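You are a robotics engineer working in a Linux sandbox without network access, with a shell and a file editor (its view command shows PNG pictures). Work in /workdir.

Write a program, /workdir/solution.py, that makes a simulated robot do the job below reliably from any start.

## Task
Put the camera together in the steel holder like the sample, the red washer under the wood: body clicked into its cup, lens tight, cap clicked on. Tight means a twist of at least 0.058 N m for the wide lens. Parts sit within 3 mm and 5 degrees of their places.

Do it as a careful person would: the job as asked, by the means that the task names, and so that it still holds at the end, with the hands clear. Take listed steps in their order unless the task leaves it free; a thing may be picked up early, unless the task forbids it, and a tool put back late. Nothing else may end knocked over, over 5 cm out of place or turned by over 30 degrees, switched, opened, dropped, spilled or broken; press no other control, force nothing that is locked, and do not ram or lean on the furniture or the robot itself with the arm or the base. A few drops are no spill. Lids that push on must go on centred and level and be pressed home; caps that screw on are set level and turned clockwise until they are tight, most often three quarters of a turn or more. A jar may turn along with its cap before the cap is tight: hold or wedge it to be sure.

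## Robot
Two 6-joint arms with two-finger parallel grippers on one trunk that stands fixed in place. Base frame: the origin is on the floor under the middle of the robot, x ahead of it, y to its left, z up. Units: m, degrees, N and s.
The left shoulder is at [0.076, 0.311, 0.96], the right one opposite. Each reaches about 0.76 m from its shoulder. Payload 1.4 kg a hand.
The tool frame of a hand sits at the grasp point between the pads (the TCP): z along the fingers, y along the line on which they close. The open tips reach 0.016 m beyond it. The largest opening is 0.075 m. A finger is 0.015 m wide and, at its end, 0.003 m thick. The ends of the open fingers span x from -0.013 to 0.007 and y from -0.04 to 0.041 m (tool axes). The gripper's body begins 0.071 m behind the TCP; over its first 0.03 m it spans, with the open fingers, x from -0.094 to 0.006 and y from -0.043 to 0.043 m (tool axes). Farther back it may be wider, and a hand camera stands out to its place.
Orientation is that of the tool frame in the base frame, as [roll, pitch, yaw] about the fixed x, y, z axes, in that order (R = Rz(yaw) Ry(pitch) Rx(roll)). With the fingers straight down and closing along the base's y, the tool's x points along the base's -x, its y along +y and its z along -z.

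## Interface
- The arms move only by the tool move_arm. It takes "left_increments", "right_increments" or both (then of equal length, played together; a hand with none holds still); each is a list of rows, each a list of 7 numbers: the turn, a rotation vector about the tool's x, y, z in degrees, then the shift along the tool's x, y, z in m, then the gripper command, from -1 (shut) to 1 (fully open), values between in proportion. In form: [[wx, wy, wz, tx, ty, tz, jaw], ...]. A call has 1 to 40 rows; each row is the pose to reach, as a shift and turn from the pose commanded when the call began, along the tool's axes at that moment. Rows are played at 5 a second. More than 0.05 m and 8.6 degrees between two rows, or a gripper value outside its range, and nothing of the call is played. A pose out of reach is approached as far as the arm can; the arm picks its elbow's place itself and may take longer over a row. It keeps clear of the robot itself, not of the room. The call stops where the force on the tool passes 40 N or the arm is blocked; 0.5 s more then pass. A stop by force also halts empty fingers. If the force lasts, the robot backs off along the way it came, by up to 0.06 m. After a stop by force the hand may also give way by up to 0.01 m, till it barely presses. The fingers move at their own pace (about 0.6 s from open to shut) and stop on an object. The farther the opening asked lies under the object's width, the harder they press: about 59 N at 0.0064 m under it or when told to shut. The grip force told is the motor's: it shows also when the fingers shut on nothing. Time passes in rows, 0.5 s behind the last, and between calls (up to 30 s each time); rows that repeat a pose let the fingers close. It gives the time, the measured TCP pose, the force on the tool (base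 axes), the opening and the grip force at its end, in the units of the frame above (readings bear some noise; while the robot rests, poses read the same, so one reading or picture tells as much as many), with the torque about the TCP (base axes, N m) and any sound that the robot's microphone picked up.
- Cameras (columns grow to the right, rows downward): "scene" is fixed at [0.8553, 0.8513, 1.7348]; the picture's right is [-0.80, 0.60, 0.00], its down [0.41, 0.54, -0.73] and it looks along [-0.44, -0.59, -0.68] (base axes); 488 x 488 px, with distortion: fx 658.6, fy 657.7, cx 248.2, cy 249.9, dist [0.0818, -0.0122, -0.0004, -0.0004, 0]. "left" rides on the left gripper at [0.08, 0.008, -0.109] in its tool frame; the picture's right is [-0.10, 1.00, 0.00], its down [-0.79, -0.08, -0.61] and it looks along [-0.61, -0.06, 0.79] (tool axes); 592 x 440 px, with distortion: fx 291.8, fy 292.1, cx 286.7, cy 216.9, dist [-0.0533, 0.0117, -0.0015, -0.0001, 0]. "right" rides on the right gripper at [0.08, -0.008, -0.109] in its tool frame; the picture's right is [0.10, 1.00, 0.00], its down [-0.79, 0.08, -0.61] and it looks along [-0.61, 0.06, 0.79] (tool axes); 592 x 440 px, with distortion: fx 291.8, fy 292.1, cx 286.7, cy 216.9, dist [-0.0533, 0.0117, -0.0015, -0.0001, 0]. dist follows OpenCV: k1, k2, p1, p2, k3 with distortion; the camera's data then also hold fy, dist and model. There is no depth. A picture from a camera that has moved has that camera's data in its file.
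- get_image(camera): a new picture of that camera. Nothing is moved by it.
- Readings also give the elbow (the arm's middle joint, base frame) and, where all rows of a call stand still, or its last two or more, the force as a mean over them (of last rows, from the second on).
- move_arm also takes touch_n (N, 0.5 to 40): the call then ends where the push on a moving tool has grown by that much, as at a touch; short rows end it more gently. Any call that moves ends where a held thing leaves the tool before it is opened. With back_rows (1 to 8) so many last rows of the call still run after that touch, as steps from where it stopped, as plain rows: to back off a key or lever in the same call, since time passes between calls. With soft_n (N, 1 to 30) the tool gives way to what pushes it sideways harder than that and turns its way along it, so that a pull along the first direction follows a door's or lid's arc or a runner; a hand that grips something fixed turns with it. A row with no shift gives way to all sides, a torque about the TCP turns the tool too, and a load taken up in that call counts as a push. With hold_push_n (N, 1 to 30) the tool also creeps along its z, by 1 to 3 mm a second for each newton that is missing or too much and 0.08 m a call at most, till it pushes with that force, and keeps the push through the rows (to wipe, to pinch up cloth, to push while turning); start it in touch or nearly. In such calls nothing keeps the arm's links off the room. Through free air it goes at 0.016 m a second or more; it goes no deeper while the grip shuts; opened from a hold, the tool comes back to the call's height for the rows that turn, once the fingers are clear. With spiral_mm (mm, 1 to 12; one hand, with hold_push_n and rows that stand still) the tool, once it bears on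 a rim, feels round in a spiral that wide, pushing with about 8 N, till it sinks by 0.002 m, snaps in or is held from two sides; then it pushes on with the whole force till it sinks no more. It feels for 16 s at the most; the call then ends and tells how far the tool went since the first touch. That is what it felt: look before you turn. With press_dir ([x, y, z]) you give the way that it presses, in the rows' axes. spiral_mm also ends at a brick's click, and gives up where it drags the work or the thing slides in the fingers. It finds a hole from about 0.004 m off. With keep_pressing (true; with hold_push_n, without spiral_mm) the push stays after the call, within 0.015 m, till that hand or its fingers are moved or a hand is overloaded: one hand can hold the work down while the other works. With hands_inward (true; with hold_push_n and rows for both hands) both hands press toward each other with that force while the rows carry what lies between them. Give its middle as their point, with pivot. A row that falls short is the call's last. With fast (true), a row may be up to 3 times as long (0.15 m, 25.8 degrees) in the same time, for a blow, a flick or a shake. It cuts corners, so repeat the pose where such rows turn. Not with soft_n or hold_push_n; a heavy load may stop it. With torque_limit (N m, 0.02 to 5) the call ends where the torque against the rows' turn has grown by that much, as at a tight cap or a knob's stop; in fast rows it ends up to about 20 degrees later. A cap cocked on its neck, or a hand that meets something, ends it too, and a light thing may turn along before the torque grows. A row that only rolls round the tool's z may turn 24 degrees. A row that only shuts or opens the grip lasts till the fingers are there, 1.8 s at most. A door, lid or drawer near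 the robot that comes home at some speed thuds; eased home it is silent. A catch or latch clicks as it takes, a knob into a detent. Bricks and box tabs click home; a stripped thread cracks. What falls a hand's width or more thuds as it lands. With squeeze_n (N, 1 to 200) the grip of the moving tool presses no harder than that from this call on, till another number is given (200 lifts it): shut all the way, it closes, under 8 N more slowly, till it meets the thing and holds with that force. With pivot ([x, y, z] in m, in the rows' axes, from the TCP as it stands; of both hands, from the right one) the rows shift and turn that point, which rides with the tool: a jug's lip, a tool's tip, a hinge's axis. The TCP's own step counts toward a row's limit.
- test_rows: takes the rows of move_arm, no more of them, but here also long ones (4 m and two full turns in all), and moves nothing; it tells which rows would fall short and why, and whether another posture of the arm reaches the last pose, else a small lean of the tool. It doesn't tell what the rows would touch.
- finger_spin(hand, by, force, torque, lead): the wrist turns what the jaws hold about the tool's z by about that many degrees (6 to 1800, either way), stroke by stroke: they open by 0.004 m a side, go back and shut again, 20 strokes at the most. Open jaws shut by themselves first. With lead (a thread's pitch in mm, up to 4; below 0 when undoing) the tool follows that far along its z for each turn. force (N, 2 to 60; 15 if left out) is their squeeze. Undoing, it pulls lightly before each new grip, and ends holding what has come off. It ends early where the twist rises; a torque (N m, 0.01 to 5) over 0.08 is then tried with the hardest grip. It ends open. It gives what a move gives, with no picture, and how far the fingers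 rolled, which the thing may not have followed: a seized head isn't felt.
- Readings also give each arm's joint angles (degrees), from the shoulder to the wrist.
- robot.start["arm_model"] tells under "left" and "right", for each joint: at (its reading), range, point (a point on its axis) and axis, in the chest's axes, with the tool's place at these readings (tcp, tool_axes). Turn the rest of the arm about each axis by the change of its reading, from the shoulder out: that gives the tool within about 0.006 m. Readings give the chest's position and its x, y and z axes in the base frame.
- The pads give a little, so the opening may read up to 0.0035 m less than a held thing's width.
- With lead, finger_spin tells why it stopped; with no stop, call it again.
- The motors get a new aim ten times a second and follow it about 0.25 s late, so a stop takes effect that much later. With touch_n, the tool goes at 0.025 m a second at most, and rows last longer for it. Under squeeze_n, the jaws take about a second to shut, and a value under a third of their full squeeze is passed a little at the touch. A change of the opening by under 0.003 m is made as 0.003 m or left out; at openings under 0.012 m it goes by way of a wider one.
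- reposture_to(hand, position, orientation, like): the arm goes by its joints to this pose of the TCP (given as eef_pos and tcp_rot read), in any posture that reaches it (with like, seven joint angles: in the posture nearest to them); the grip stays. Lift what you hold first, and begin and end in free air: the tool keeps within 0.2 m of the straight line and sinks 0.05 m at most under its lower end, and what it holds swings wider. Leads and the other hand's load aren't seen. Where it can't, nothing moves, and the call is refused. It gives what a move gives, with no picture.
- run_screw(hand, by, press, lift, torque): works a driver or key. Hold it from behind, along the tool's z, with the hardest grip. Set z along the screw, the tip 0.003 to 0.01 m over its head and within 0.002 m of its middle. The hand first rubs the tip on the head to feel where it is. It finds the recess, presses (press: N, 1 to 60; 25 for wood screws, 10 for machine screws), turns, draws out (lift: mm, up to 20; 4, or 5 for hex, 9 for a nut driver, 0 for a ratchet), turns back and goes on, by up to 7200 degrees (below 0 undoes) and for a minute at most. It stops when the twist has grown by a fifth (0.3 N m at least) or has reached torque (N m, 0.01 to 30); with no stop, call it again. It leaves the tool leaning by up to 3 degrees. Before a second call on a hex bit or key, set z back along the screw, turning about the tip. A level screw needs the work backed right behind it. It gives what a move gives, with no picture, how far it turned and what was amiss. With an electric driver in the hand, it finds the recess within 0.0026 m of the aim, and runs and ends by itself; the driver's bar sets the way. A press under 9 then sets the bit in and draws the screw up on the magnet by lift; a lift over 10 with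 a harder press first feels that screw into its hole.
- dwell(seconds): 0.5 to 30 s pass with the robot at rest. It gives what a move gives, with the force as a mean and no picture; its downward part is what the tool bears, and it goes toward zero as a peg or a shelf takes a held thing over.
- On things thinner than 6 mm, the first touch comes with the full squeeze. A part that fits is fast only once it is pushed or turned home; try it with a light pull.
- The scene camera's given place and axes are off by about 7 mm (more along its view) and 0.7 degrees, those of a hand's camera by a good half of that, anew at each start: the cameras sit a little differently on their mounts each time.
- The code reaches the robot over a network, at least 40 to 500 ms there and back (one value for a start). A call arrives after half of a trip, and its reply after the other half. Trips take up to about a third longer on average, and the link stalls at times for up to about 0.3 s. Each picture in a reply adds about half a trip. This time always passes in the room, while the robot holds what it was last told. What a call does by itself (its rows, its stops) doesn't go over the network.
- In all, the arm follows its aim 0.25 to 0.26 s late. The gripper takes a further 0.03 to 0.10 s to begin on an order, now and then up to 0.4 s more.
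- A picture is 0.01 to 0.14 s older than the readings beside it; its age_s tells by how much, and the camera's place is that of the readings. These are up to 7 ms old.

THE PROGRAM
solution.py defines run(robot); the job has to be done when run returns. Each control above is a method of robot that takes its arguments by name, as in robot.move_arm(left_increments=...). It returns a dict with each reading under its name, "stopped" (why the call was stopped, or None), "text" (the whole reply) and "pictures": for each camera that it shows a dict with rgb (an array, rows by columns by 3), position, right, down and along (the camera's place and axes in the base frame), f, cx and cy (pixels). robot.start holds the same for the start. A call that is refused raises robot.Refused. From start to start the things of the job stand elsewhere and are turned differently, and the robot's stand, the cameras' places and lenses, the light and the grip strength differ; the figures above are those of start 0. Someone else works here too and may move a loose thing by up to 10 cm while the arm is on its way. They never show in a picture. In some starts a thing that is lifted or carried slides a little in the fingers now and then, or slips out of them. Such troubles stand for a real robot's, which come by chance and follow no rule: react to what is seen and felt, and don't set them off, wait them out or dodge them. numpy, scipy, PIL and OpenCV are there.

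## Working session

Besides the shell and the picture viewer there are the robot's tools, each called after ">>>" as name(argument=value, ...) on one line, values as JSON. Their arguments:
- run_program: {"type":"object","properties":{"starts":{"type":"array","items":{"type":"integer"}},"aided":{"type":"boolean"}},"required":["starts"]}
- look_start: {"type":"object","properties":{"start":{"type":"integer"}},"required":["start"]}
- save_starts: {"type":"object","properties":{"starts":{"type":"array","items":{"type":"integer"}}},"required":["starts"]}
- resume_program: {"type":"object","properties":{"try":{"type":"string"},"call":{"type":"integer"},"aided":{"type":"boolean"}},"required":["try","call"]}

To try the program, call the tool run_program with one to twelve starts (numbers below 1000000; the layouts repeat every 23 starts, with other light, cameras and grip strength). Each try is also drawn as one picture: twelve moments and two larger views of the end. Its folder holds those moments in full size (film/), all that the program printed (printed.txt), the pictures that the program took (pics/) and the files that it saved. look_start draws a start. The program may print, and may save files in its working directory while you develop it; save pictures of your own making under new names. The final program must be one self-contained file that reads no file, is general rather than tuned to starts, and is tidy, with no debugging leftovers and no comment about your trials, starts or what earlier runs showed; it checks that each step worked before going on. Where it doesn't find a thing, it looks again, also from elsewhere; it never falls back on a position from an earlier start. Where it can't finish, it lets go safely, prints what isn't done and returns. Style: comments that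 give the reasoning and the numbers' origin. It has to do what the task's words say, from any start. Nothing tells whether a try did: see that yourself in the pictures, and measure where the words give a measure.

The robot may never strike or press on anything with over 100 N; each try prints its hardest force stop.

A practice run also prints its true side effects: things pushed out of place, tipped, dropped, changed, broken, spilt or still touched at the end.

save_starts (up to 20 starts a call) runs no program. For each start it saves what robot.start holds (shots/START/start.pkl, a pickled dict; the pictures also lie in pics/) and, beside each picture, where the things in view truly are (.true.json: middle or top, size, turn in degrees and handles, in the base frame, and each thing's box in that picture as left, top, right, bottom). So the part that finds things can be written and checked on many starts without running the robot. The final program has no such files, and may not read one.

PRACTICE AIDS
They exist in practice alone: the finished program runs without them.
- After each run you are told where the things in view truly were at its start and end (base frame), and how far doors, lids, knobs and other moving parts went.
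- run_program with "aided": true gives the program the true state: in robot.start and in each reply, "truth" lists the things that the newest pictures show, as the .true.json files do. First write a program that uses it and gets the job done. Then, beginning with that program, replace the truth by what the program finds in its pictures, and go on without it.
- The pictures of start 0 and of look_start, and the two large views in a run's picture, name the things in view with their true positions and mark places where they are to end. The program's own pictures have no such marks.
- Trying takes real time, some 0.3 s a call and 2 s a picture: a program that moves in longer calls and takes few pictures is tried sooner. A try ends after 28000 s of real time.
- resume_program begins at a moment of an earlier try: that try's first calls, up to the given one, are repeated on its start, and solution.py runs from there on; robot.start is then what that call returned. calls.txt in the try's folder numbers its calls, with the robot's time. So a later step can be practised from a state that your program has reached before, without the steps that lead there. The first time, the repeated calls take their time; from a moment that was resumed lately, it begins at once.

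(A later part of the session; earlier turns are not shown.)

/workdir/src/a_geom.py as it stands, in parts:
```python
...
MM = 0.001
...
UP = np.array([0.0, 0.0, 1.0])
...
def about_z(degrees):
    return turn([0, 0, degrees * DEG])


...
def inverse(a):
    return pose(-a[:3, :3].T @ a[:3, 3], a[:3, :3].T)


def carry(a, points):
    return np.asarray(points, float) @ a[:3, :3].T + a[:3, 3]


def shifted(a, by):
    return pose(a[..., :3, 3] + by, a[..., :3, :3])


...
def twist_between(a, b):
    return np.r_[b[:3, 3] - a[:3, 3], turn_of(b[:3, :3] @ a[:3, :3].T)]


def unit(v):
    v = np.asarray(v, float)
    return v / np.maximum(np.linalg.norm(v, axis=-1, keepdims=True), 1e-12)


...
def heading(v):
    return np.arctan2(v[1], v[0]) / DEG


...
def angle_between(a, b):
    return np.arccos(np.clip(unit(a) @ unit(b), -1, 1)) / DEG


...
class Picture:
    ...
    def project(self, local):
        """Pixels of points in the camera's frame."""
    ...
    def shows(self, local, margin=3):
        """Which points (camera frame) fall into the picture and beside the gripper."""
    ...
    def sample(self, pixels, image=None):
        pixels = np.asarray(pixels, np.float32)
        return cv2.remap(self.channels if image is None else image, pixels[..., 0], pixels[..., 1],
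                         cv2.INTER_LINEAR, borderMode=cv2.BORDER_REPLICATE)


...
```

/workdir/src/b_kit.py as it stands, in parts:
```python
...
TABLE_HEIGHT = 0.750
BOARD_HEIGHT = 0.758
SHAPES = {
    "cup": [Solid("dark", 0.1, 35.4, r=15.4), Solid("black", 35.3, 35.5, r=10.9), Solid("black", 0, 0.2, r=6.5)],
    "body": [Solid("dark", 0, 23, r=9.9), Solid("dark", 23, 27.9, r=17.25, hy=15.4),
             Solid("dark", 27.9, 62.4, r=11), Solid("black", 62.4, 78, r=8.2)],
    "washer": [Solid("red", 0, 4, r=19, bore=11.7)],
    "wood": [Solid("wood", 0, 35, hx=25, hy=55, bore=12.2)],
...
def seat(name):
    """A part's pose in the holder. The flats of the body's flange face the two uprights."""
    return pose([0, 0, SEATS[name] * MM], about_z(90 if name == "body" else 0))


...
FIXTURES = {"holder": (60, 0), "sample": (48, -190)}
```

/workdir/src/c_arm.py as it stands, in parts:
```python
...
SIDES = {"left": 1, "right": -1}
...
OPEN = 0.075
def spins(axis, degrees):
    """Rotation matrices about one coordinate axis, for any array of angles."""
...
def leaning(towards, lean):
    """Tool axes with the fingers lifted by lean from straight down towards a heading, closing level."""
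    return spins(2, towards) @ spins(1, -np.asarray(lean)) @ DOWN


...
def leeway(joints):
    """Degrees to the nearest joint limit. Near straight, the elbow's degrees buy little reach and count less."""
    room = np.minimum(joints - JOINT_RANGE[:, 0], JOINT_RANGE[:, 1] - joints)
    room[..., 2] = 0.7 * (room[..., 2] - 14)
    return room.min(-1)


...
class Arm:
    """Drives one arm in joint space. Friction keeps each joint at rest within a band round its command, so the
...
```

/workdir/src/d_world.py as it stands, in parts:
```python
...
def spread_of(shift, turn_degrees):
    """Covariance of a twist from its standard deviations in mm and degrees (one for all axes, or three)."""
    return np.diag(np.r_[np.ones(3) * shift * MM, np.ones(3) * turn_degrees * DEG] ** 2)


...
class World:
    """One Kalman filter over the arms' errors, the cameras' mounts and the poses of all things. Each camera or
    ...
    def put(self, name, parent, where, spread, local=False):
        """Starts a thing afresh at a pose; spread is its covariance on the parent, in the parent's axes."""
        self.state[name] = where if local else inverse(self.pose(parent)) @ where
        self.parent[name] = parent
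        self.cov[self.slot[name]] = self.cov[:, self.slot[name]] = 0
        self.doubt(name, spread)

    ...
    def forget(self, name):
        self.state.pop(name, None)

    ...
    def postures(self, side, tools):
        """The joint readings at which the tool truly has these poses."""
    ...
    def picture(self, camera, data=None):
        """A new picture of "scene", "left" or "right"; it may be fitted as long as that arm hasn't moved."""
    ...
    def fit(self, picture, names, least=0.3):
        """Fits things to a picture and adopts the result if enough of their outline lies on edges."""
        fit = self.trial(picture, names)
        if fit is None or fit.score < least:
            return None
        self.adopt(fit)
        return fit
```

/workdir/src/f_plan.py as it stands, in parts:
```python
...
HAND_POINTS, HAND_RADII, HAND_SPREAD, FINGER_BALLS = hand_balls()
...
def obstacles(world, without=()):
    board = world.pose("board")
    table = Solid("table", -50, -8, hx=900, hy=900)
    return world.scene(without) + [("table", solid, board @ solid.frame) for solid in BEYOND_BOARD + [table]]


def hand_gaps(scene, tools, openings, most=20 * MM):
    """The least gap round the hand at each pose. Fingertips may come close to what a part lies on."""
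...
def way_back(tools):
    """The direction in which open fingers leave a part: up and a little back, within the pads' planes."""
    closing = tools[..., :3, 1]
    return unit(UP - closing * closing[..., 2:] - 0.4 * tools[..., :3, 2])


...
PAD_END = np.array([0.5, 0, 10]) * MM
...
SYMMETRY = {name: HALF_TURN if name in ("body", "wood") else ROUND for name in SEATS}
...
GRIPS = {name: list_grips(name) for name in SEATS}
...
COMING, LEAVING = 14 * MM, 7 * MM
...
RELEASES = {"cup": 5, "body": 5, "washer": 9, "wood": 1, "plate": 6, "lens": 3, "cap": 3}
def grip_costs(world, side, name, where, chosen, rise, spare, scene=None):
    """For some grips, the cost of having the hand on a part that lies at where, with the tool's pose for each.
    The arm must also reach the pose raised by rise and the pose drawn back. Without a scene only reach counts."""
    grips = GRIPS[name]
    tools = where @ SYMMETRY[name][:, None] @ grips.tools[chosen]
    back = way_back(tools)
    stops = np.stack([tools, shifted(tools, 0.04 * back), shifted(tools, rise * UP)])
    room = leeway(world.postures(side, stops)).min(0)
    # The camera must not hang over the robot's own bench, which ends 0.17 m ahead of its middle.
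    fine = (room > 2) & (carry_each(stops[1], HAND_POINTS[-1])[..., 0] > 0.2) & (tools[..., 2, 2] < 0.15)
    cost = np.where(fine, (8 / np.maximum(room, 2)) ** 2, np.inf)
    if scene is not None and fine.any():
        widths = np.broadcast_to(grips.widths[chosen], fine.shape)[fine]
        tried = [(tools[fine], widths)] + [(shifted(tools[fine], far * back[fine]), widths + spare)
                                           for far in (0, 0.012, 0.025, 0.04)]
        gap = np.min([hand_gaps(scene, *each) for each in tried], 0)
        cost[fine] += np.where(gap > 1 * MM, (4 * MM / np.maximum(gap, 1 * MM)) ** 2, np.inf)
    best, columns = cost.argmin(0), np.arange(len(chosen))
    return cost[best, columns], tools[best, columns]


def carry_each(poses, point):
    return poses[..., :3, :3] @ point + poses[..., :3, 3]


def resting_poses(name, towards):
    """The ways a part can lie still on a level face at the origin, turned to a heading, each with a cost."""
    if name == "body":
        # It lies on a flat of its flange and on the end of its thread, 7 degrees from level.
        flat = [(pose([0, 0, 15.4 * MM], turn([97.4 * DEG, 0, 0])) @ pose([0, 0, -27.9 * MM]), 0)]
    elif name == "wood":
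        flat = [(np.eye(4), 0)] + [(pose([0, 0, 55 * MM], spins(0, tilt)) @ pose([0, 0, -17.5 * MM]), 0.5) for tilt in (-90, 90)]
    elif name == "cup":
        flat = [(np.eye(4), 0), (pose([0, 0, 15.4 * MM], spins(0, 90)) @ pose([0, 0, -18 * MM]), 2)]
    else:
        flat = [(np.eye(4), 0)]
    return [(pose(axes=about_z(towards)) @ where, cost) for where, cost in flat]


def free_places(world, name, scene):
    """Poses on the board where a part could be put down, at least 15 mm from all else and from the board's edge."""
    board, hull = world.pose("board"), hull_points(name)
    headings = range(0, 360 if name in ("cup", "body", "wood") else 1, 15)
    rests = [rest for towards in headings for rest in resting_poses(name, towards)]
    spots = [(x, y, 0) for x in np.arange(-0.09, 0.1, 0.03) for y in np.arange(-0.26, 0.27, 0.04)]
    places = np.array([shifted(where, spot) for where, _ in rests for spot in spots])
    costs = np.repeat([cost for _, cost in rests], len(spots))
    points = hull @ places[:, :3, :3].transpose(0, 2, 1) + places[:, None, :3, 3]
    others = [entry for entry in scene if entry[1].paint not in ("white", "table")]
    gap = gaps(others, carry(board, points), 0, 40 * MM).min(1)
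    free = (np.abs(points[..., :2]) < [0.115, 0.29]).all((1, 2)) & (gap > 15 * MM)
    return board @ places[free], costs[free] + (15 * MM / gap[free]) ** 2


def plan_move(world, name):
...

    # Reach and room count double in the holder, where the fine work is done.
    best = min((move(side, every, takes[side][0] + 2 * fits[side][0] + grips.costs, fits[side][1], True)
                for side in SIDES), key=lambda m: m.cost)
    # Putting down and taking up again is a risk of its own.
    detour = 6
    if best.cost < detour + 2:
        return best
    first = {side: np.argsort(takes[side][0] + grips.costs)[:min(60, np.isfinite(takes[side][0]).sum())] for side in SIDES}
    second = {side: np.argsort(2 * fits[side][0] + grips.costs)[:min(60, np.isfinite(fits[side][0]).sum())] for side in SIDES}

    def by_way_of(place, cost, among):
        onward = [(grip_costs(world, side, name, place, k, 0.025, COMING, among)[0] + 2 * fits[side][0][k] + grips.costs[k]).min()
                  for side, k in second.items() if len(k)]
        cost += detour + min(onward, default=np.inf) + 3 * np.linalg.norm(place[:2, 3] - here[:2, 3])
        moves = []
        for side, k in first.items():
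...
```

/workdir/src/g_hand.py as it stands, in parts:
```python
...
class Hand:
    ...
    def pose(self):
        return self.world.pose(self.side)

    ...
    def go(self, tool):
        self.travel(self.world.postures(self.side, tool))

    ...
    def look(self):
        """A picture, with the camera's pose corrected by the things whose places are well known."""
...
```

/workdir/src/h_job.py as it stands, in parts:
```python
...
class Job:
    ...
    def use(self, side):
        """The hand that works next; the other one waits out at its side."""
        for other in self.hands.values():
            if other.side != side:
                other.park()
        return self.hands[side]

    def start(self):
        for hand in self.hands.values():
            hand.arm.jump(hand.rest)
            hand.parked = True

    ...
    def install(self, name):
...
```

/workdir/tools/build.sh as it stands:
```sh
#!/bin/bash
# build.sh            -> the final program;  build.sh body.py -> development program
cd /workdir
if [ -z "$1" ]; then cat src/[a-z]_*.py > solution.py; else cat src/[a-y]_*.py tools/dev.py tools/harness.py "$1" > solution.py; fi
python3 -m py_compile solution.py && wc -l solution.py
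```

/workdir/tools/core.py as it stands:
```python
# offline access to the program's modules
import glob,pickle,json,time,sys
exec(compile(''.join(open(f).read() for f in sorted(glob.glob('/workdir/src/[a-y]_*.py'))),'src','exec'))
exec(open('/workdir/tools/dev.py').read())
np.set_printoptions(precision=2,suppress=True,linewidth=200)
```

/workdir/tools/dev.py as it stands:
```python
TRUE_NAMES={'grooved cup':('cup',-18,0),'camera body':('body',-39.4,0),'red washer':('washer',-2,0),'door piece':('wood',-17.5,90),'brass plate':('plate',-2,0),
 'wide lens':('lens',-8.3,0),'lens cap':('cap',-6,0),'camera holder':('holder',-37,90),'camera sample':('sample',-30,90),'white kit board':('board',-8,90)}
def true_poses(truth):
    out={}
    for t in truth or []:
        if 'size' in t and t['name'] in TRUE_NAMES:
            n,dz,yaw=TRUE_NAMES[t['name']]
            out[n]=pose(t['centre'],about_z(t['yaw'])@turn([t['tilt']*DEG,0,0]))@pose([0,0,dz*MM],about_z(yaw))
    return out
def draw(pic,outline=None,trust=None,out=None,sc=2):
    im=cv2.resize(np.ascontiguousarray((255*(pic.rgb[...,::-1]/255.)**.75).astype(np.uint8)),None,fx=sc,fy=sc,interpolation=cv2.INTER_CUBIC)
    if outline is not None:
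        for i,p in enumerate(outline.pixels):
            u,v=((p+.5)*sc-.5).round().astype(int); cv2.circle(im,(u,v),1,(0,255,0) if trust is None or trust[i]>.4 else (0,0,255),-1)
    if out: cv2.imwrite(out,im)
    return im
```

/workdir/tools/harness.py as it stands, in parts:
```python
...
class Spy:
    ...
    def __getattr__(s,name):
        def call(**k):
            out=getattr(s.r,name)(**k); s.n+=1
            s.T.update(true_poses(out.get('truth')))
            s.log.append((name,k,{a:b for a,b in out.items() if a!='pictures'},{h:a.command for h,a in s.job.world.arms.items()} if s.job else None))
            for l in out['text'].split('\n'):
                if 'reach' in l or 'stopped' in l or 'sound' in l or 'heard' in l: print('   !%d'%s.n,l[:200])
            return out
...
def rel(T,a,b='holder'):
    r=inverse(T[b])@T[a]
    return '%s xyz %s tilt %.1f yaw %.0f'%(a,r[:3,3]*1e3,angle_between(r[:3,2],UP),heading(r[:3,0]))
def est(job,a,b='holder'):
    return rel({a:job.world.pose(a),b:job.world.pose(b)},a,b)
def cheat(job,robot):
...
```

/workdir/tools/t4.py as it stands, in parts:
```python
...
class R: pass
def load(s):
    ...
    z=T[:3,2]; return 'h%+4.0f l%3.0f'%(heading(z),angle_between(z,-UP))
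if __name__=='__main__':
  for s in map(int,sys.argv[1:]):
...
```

```bash
cd /workdir; cat > /tmp/p.py <<'E'
exec(open('tools/t4.py').read().split("if __name__")[0])
for s in (6,22):
    st,T=load(s); r=R(); r.start=st
    arms={a:Arm(r,a) for a in SIDES}; w=World(r,arms)
    for n in T: w.put(n,None,T[n],spread_of(1,1))
    name='cup'; g=GRIPS[name]; sc=obstacles(w,[name]); ev=np.arange(len(g.costs)); print(T['cup'],T['board'][:3,3])
    goal = shifted(w.pose("holder") @ seat(name), RELEASES[name] * MM * UP)
    for side in SIDES:
        for lab,wh,rise in (('take',T['cup'],.025),('put',goal,.044)):
            c,t=grip_costs(w,side,name,wh,ev,rise,COMING if lab=='take' else LEAVING,sc)
            print(side,lab,[(int(carry(g.tools[k],PAD_END)[2]*1e3+.5),round(angle_between(g.tools[k][:3,2],-UP)),round(float(c[k]),1)) for k in np.argsort(c)[:12] if np.isfinite(c[k])])
E
python3 /tmp/p.py
```

```text
[[-0.16  0.02  0.99  0.43]
 [ 0.99  0.    0.16 -0.01]
 [ 0.    1.   -0.02  0.77]
 [ 0.    0.    0.    1.  ]] [0.59 0.06 0.76]
left take [(12, 125, 0.1), (12, 130, 0.1), (12, 120, 0.1), (27, 130, 0.1), (12, 135, 0.1), (27, 125, 0.1), (27, 135, 0.1), (12, 115, 0.1), (12, 140, 0.1), (27, 140, 0.1), (27, 120, 0.1), (32, 140, 0.1)]
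left put [(32, 50, 0.5), (32, 55, 0.5), (32, 65, 0.6), (32, 60, 0.6), (32, 45, 0.6), (27, 60, 0.6), (27, 55, 0.6), (27, 50, 0.6), (27, 45, 0.8), (27, 65, 1.6), (32, 40, 1.8), (27, 40, 2.7)]
right take [(12, 115, 0.1), (12, 120, 0.1), (27, 120, 0.1), (12, 110, 0.1), (27, 125, 0.1), (12, 125, 0.1), (27, 115, 0.1), (27, 130, 0.1), (12, 130, 0.1), (27, 110, 0.1), (12, 105, 0.1), (27, 135, 0.2)]
right put [(32, 65, 0.8), (27, 65, 1.8), (32, 60, 2.1), (27, 60, 2.2), (32, 55, 4.0)]
[[-0.99  0.   -0.1   0.49]
 [-0.1  -0.    0.99  0.37]
 [ 0.    1.    0.    0.77]
 [ 0.    0.    0.    1.  ]] [0.55 0.06 0.76]
left take [(12, 90, 0.1), (27, 90, 0.1), (12, 95, 0.1), (32, 90, 0.1), (27, 95, 0.1), (32, 95, 0.1), (32, 100, 0.1), (27, 100, 0.1), (12, 100, 0.1), (12, 85, 0.1), (12, 105, 0.1), (32, 105, 0.1)]
left put [(32, 40, 0.3), (32, 45, 0.3), (32, 50, 0.4), (32, 35, 0.4), (32, 55, 0.5), (32, 60, 0.6), (27, 60, 0.6), (27, 55, 0.6), (32, 65, 0.6), (27, 50, 0.6), (27, 40, 0.6), (27, 45, 0.6)]
right take []
right put [(32, 65, 0.6), (32, 60, 0.6), (27, 60, 0.6), (32, 55, 0.7), (27, 55, 0.7), (32, 50, 0.9), (27, 50, 1.2), (32, 45, 1.6), (27, 65, 1.6), (27, 45, 4.7)]
```

```bash
cd /workdir; python3 - <<'E'
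s=open('src/f_plan.py').read()
a=s.index("    tools = where @ SYMMETRY[name]"); b=s.index("def resting_poses")
s=s[:a]+'''    tools = where @ SYMMETRY[name][:, None] @ grips.tools[chosen]
    widths = np.broadcast_to(grips.widths[chosen], tools.shape[:2])
    # The fingers point no higher than level, the hand is over the table top, and the camera is ahead of
    # the robot's own bench, which ends at x = 0.17.
    lowest = (tools[..., 2, :3] @ HAND_POINTS[FINGER_BALLS:].T - HAND_RADII[FINGER_BALLS:]).min(-1) + tools[..., 2, 3]
    fine = (tools[..., 2, 2] < 0.15) & (lowest > TABLE_HEIGHT) & (tools[..., 0, :3] @ HAND_POINTS[-1] + tools[..., 0, 3] > 0.22)
    back = way_back(tools)
    room = leeway(world.postures(side, np.stack([shifted(tools[fine], by) for by in (0, 0.04 * back[fine], rise * UP)]))).min(0)
    cost = np.full(fine.shape, np.inf)
    cost[fine] = np.where(room > 2, (8 / np.maximum(room, 2)) ** 2, np.inf)
    fine = np.isfinite(cost)
    if scene is not None and fine.any():
        tried = [(tools[fine], widths[fine])] + [(shifted(tools[fine], far * back[fine]), widths[fine] + spare)
                                                 for far in (0, 0.012, 0.025, 0.04)]
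        gap = np.min([hand_gaps(scene, *each) for each in tried], 0)
        cost[fine] += np.where(gap > 1 * MM, (4 * MM / np.maximum(gap, 1 * MM)) ** 2, np.inf)
    best, columns = cost.argmin(0), np.arange(len(chosen))
    return cost[best, columns], tools[best, columns]


'''+s[b:]
a=s.index("def resting_poses"); b=s.index("def free_places")
s=s[:a]+'''def resting_poses(name):
    """The ways a part can lie still on a level face at the origin, each with a cost for being unsteady."""
    def all_round(height, tilt, along, cost):
        return [(pose([0, 0, height * MM], about_z(towards) @ spins(0, tilt)) @ pose([0, 0, -along * MM]), cost)
                for towards in range(0, 360, 15)]

    if name == "body":
        # It lies on a flat of its flange and on the end of its thread, 7 degrees from level.
        return all_round(15.4, 97.4, 27.9, 0)
    if name == "wood":
        return all_round(0, 0, 0, 0) + all_round(55, 90, 17.5, 0.5) + all_round(55, -90, 17.5, 0.5)
    return [(np.eye(4), 0)] + (all_round(15.4, 90, 18, 2) if name == "cup" else [])


'''+s[b:]
s=s.replace('''    headings = range(0, 360 if name in ("cup", "body", "wood") else 1, 15)
    rests = [rest for towards in headings for rest in resting_poses(name, towards)]
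''','''    rests = resting_poses(name)
''')
s=s.replace("min(60, np","min(40, np")
open('src/f_plan.py','w').write(s)
E
export OMP_NUM_THREADS=1; (python3 tools/t4.py 6 20 > /tmp/a.txt 2>&1 &  python3 tools/t4.py 22 4 > /tmp/b.txt 2>&1; wait); cat /tmp/a.txt /tmp/b.txt | grep -v "^  cap .*c[45]\.[0-9] w35[^|]*$"
cat > /tmp/body.py <<'E'
def body(job,r):
    cheat(job,r)
    sight=job.sight
    def s(hand,name):
        p=sight(hand,name)
        print('   #%d'%r.n,'est',est(job,name),'| true',rel(r.T,name),'F',hand.arm.force)
        return p
    job.sight=s
    for n in ('cup','body'):
        job.install(n)
        print('END',rel(r.T,n),'holder moved',twist_between(r.T0['holder'],r.T['holder'])*[1e3,1e3,1e3,57,57,57])
    for h in job.hands.values(): print(h.arm.band.round(2).tolist())
E
tools/build.sh /tmp/body.py
```

```text
== 6 [0.66 0.06]
  cup    | r c10.3 w31 z27 take h  +9 l 44 put h +75 l 45 | l c1.4 w31 z27 take h-105 l 30 put h  +0 l 60 26.5s
  wood   | r c9.4 w50 z19 take h +77 l 40 put h  -0 l 50 | r c1.9 w35 z18 take h +90 l 70 put h +20 l 90 2.9s
== 20 [0.6  0.06]
  wood   | r c10.2 w50 z16 take h +45 l 40 put h+105 l 50 | l c2.7 w35 z18 take h +15 l 20 put h -70 l 90 2.7s
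== 22 [0.6  0.06]
  cup    | l c10.1 w31 z27 take h  +6 l  0 put h-165 l  0 | l c1.4 w31 z27 take h +92 l 31 put h  +0 l 60 21.9s
  body   | l c7.5 w22 z43 take h -65 l 37 put h -30 l 75 0.7s
  wood   | l c8.9 w50 z16 take h -68 l 50 put h-105 l 40 | l c1.4 w35 z18 take h -15 l 70 put h +20 l 90 2.7s
== 4 [ 0.66 -0.09]
  body   | l c5.3 w16 z67 take h +65 l 24 put h -10 l 75 0.4s
  wood   | r c8.9 w50 z16 take h +47 l 40 put h +90 l 50 | r c1.4 w35 z18 take h  -0 l 80 put h -10 l 90 2.7s
  plate  | l c11.2 w46 z7 take h -15 l 45 put h -38 l 45 | r c2.8 w46 z7 take h +22 l 50 put h +23 l 50 6.3s
1341 solution.py
```

>>> run_program(starts=[13], aided=true)

```text
start 13: the program ran to its end; ended at 38 s after 14 calls; force stops 0; side effects: none; picture: runs/014_start13/film.png
truly, at the start (base frame, m): grooved cup middle [0.437, -0.079, 0.776], turned 178.0 degrees; red washer middle [0.39, 0.215, 0.767], turned -90.0 degrees; door piece middle [0.347, -0.164, 0.775], turned 74.0 degrees; brass plate middle [0.485, 0.22, 0.767], turned -90.0 degrees; camera body middle [0.351, 0.031, 0.772], turned 97.0 degrees; wide lens middle [0.485, 0.302, 0.766], turned 81.0 degrees; lens cap middle [0.431, -0.017, 0.764], turned -95.0 degrees; camera sample middle [0.493, -0.18, 0.788], turned -90.0 degrees; white kit board middle [0.445, 0.01, 0.766], turned -90.0 degrees; camera holder middle [0.505, 0.01, 0.795], turned -90.0 degrees; left mouse button middle [0.587, 0.419, 0.763], turned to -0.0 degrees (shut 0.0, open 2.0); right mouse button middle [0.607, 0.432, 0.763], turned to -0.0 degrees (shut 0.0, open 2.0); computer mouse middle [0.612, 0.4, 0.762], turned 120.0 degrees; power bank middle [0.671, -0.356, 0.761], turned -20.0 degrees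; left alt key middle [0.629, 0.554, 0.759], slid to -0.0 (shut 0.0, open 0.002); space key middle [0.655, 0.5, 0.759], slid to -0.0 (shut 0.0, open 0.002)
truly, at the end (base frame, m): grooved cup middle [0.488, -0.079, 0.776], turned -180.0 degrees; red washer middle [0.39, 0.215, 0.767], turned -90.0 degrees; door piece middle [0.347, -0.164, 0.775], turned 74.0 degrees; brass plate middle [0.485, 0.22, 0.767], turned -90.0 degrees; camera body middle [0.351, 0.031, 0.772], turned 97.0 degrees; wide lens middle [0.485, 0.302, 0.766], turned 81.0 degrees; lens cap middle [0.431, -0.017, 0.764], turned -95.0 degrees; camera sample middle [0.493, -0.18, 0.788], turned -90.0 degrees; white kit board middle [0.445, 0.01, 0.766], turned -90.0 degrees; camera holder middle [0.505, 0.01, 0.795], turned -90.0 degrees; usb cable middle [0.737, 0.083, 0.755]; twist tie middle [0.744, 0.088, 0.756]; power bank middle [0.671, -0.356, 0.761], turned -20.0 degrees; usb charger middle [0.78, 0.023, 0.782], turned -163.0 degrees; big usb plug middle [0.753, 0.117, 0.754], turned -19.0 degrees; left mouse button middle [0.587, 0.419, 0.763], turned to -0.0 degrees (shut 0.0, open 2.0)
truly, parts that move: left mouse button turns from 0 (shut) to 2 (open) degrees: -0 at the start, -0 to -0 on the way, -0 at the end; right mouse button turns from 0 (shut) to 2 (open) degrees: -0 at the start, -0 to -0 on the way, -0 at the end; left alt key slides from 0 (shut) to 2 (open) mm: -0 at the start, -0 to -0 on the way, -0 at the end; space key slides from 0 (shut) to 2 (open) mm: -0 at the start, -0 to -0 on the way, -0 at the end; scroll wheel turns from 0 (shut) to 360 (open) degrees: -0 at the start, -0 to -0 on the way, -0 at the end; power bank button slides from 0 (shut) to 2 (open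) mm: -0 at the start, -0 to -0 on the way, -0 at the end; camera antenna turns from 0 (shut) to 90 (open) degrees: 1.3 at the start, 1.3 to 1.3 on the way, 1.3 at the end
cup right True 0.7
Traceback (most recent call last):
  File "solution.py", line 1192, in take
    self.sight(hand, name)
    ~~~~~~~~~~^^^^^^^^^^^^
  File "solution.py", line 1334, in s
    p=sight(hand,name)
  File "solution.py", line 1183, in sight
    raise Lost(f"the {name} isn't where it was")
<run_path>.Lost: the cup isn't where it was
```

```bash
cd /workdir; cat > src/e_find.py <<'E'


# ---------------------------------------------------------------- finding things

def find_board(world, picture):
    """Looks for the white board on the brown table, anywhere in front of the robot. True if it is found."""
    cell, corner = 4 * MM, np.array([0.1, -0.75])
    x, y = np.meshgrid(corner[0] + cell * np.arange(225), corner[1] + cell * np.arange(375), indexing="ij")
    local = carry(inverse(world.pose(picture.camera)), np.c_[x.ravel(), y.ravel(), np.full(x.size, BOARD_HEIGHT)])
    colour = picture.sample(picture.project(local).reshape(*x.shape, 2))
    # Red less blue, over brightness: about 0 on the board and 0.6 on the table.
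    brown = np.clip(colour[..., 1] / (colour[..., 0] + 20) / 0.2 - 1.2, -1, 1) * picture.shows(local).reshape(x.shape)
    u, v = np.meshgrid(*2 * [cell * np.arange(-88, 89)], indexing="ij")
    seeds = []
    for yaw in range(-21, 22, 3):
        inside = np.abs(np.stack([u, v], -1) @ about_z(yaw)[:2, :2]) - SHAPES["board"][0].high[:2]
        rim = np.sign(inside.max(-1)) * (np.abs(inside.max(-1)) < 16 * MM)
        match = cv2.matchTemplate(brown.astype(np.float32), rim.astype(np.float32), cv2.TM_CCORR)
        at = corner + cell * (np.array(np.unravel_index(match.argmax(), match.shape)) + 88)
        seeds.append((match.max(), pose([*at, BOARD_HEIGHT], about_z(yaw))))
    world.put("board", None, max(seeds, key=lambda seed: seed[0])[1], spread_of([20, 20, 1], [0.1, 0.1, 2.5]))
    for name, (x, y) in FIXTURES.items():
        world.put(name, "board", pose([x * MM, y * MM, 0]), spread_of([2, 2, 0.1], [0.05, 0.05, 1]), local=True)
    if world.fit(picture, ["board", *FIXTURES], 0.35):
        return True
    for name in ("board", *FIXTURES):
        world.forget(name)
    return False
E
cat >> src/f_plan.py <<'E'


def view_pose(world, side, target, distance, slope, aside=0):
    """A reachable, free pose from which the camera sees target beside the fingers, about slope degrees from
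    straight above and aside degrees round from the arm's own direction. None if there is none."""
    mount = world.state[side + " camera"]
    ray = mount[:3, :3] @ unit([0, -0.33, 1])
    towards, lean, stretch = (a.ravel() for a in np.meshgrid(np.arange(-60, 61, 10), np.arange(-10, 61, 5), [1, 1.15, 1.3, 1.5]))
    axes = leaning(heading(target - world.arms[side].base) + towards, lean)
    tools = pose(target - axes @ mount[:3, 3] - (axes @ ray) * (stretch * distance)[:, None], axes)
    room, gap = leeway(world.postures(side, tools)), hand_gaps(obstacles(world), tools, OPEN, 30 * MM)
    cost = (((lean + 19 - slope) / 15) ** 2 + ((towards - aside) / 25) ** 2 + 6 * (stretch - 1)
            + (8 / np.maximum(room, 1)) ** 2 + (15 * MM / np.maximum(gap, 1 * MM)) ** 2)
    cost[(room < 3) | (gap < 12 * MM) | ((tools @ mount)[:, 0, 3] < 0.2)] = np.inf
    return tools[cost.argmin()] if np.isfinite(cost.min()) else None
E
cat > /tmp/body.py <<'E'
def body(job,r):
    w=job.world; job.start(); shots=[]
    ok=find_board(w,w.picture('scene')); print('board',ok,w.pose('board')[:2,3]*1e3 if ok else '')
    T=r.T
    for side in SIDES:
        h=job.use(side)
        for y,d,slope in ((.17,.3,30),(.0,.27,35)):
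            h.go(view_pose(w,side,carry(w.pose('board'),[-.03,y*SIDES[side],0]),d,slope))
            p=h.look(); print(side,p.anchors and round(p.anchors.score,2),end='; ')
            rob=w.robot; w.robot=None
            for a in w.arms.values(): a.robot=None
            shots.append(copy.deepcopy((dict(state=w.state,cov=w.cov,parent=w.parent,arms={s:{k:v for k,v in a.__dict__.items()} for s,a in w.arms.items()}),side,r.pic,dict(r.T))))
            w.robot=rob
            for a in w.arms.values(): a.robot=rob
    pickle.dump(shots,open('shots.pkl','wb'))
E
python3 - <<'E'
s=open('/workdir/tools/harness.py').read()
s=s.replace("            s.T.update(true_poses(out.get('truth')))\n","            s.T.update(true_poses(out.get('truth')))\n            for p in out['pictures'].values(): s.pic=p\n")
open('/workdir/tools/harness.py','w').write(s)
E
cat > /tmp/p.py <<'E'
exec(open('tools/t4.py').read().split("if __name__")[0])
for s in range(23):
    st=pickle.load(open(f'shots/{s}/start.pkl','rb')); r=R(); r.start=st
    arms={a:Arm(r,a) for a in SIDES}; w=World(r,arms); t=time.time()
    ok=find_board(w,w.picture('scene',st['pictures']['scene']))
    print(s,ok,w.pose('board')[:2,3]*1e3 if ok else '','%.1f'%heading(w.pose('board')[:3,0]) if ok else '',end=' | ')
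E
python3 /tmp/p.py; tools/build.sh /tmp/body.py
```

```text
0 True [502.62  16.08] -0.3 | 1 True [554.7  -45.41] -0.0 | 2 True [505.87   9.78] 0.4 | 3 True [502.94   4.24] 0.2 | 4 True [595.63 -90.26] 0.2 | 5 True [594.35  59.2 ] -0.6 | 6 True [583.62  58.4 ] -0.6 | 7 True [503.24 -91.25] 0.0 | 8 True [444.57 -84.25] 0.1 | 9 True [582.7  111.19] -0.2 | 10 True [544.62 -35.68] 0.2 | 11 True [447.25  66.58] 0.2 | 12 True [537.19 -34.12] -0.4 | 13 True [454.78   4.64] -0.1 | 14 True [555.72  50.4 ] -0.3 | 15 True [448.78  62.05] -0.4 | 16 True [503.33 -88.68] 0.4 | 17 True [449.67  59.44] -0.4 | 18 True [491.73  16.46] -0.4 | 19 True [546.83  70.96] 0.1 | 20 True [554.58  66.33] -0.4 | 21 True [545.97 -39.79] -0.2 | 22 True [549.99  52.63] 0.0 | 1388 solution.py
```

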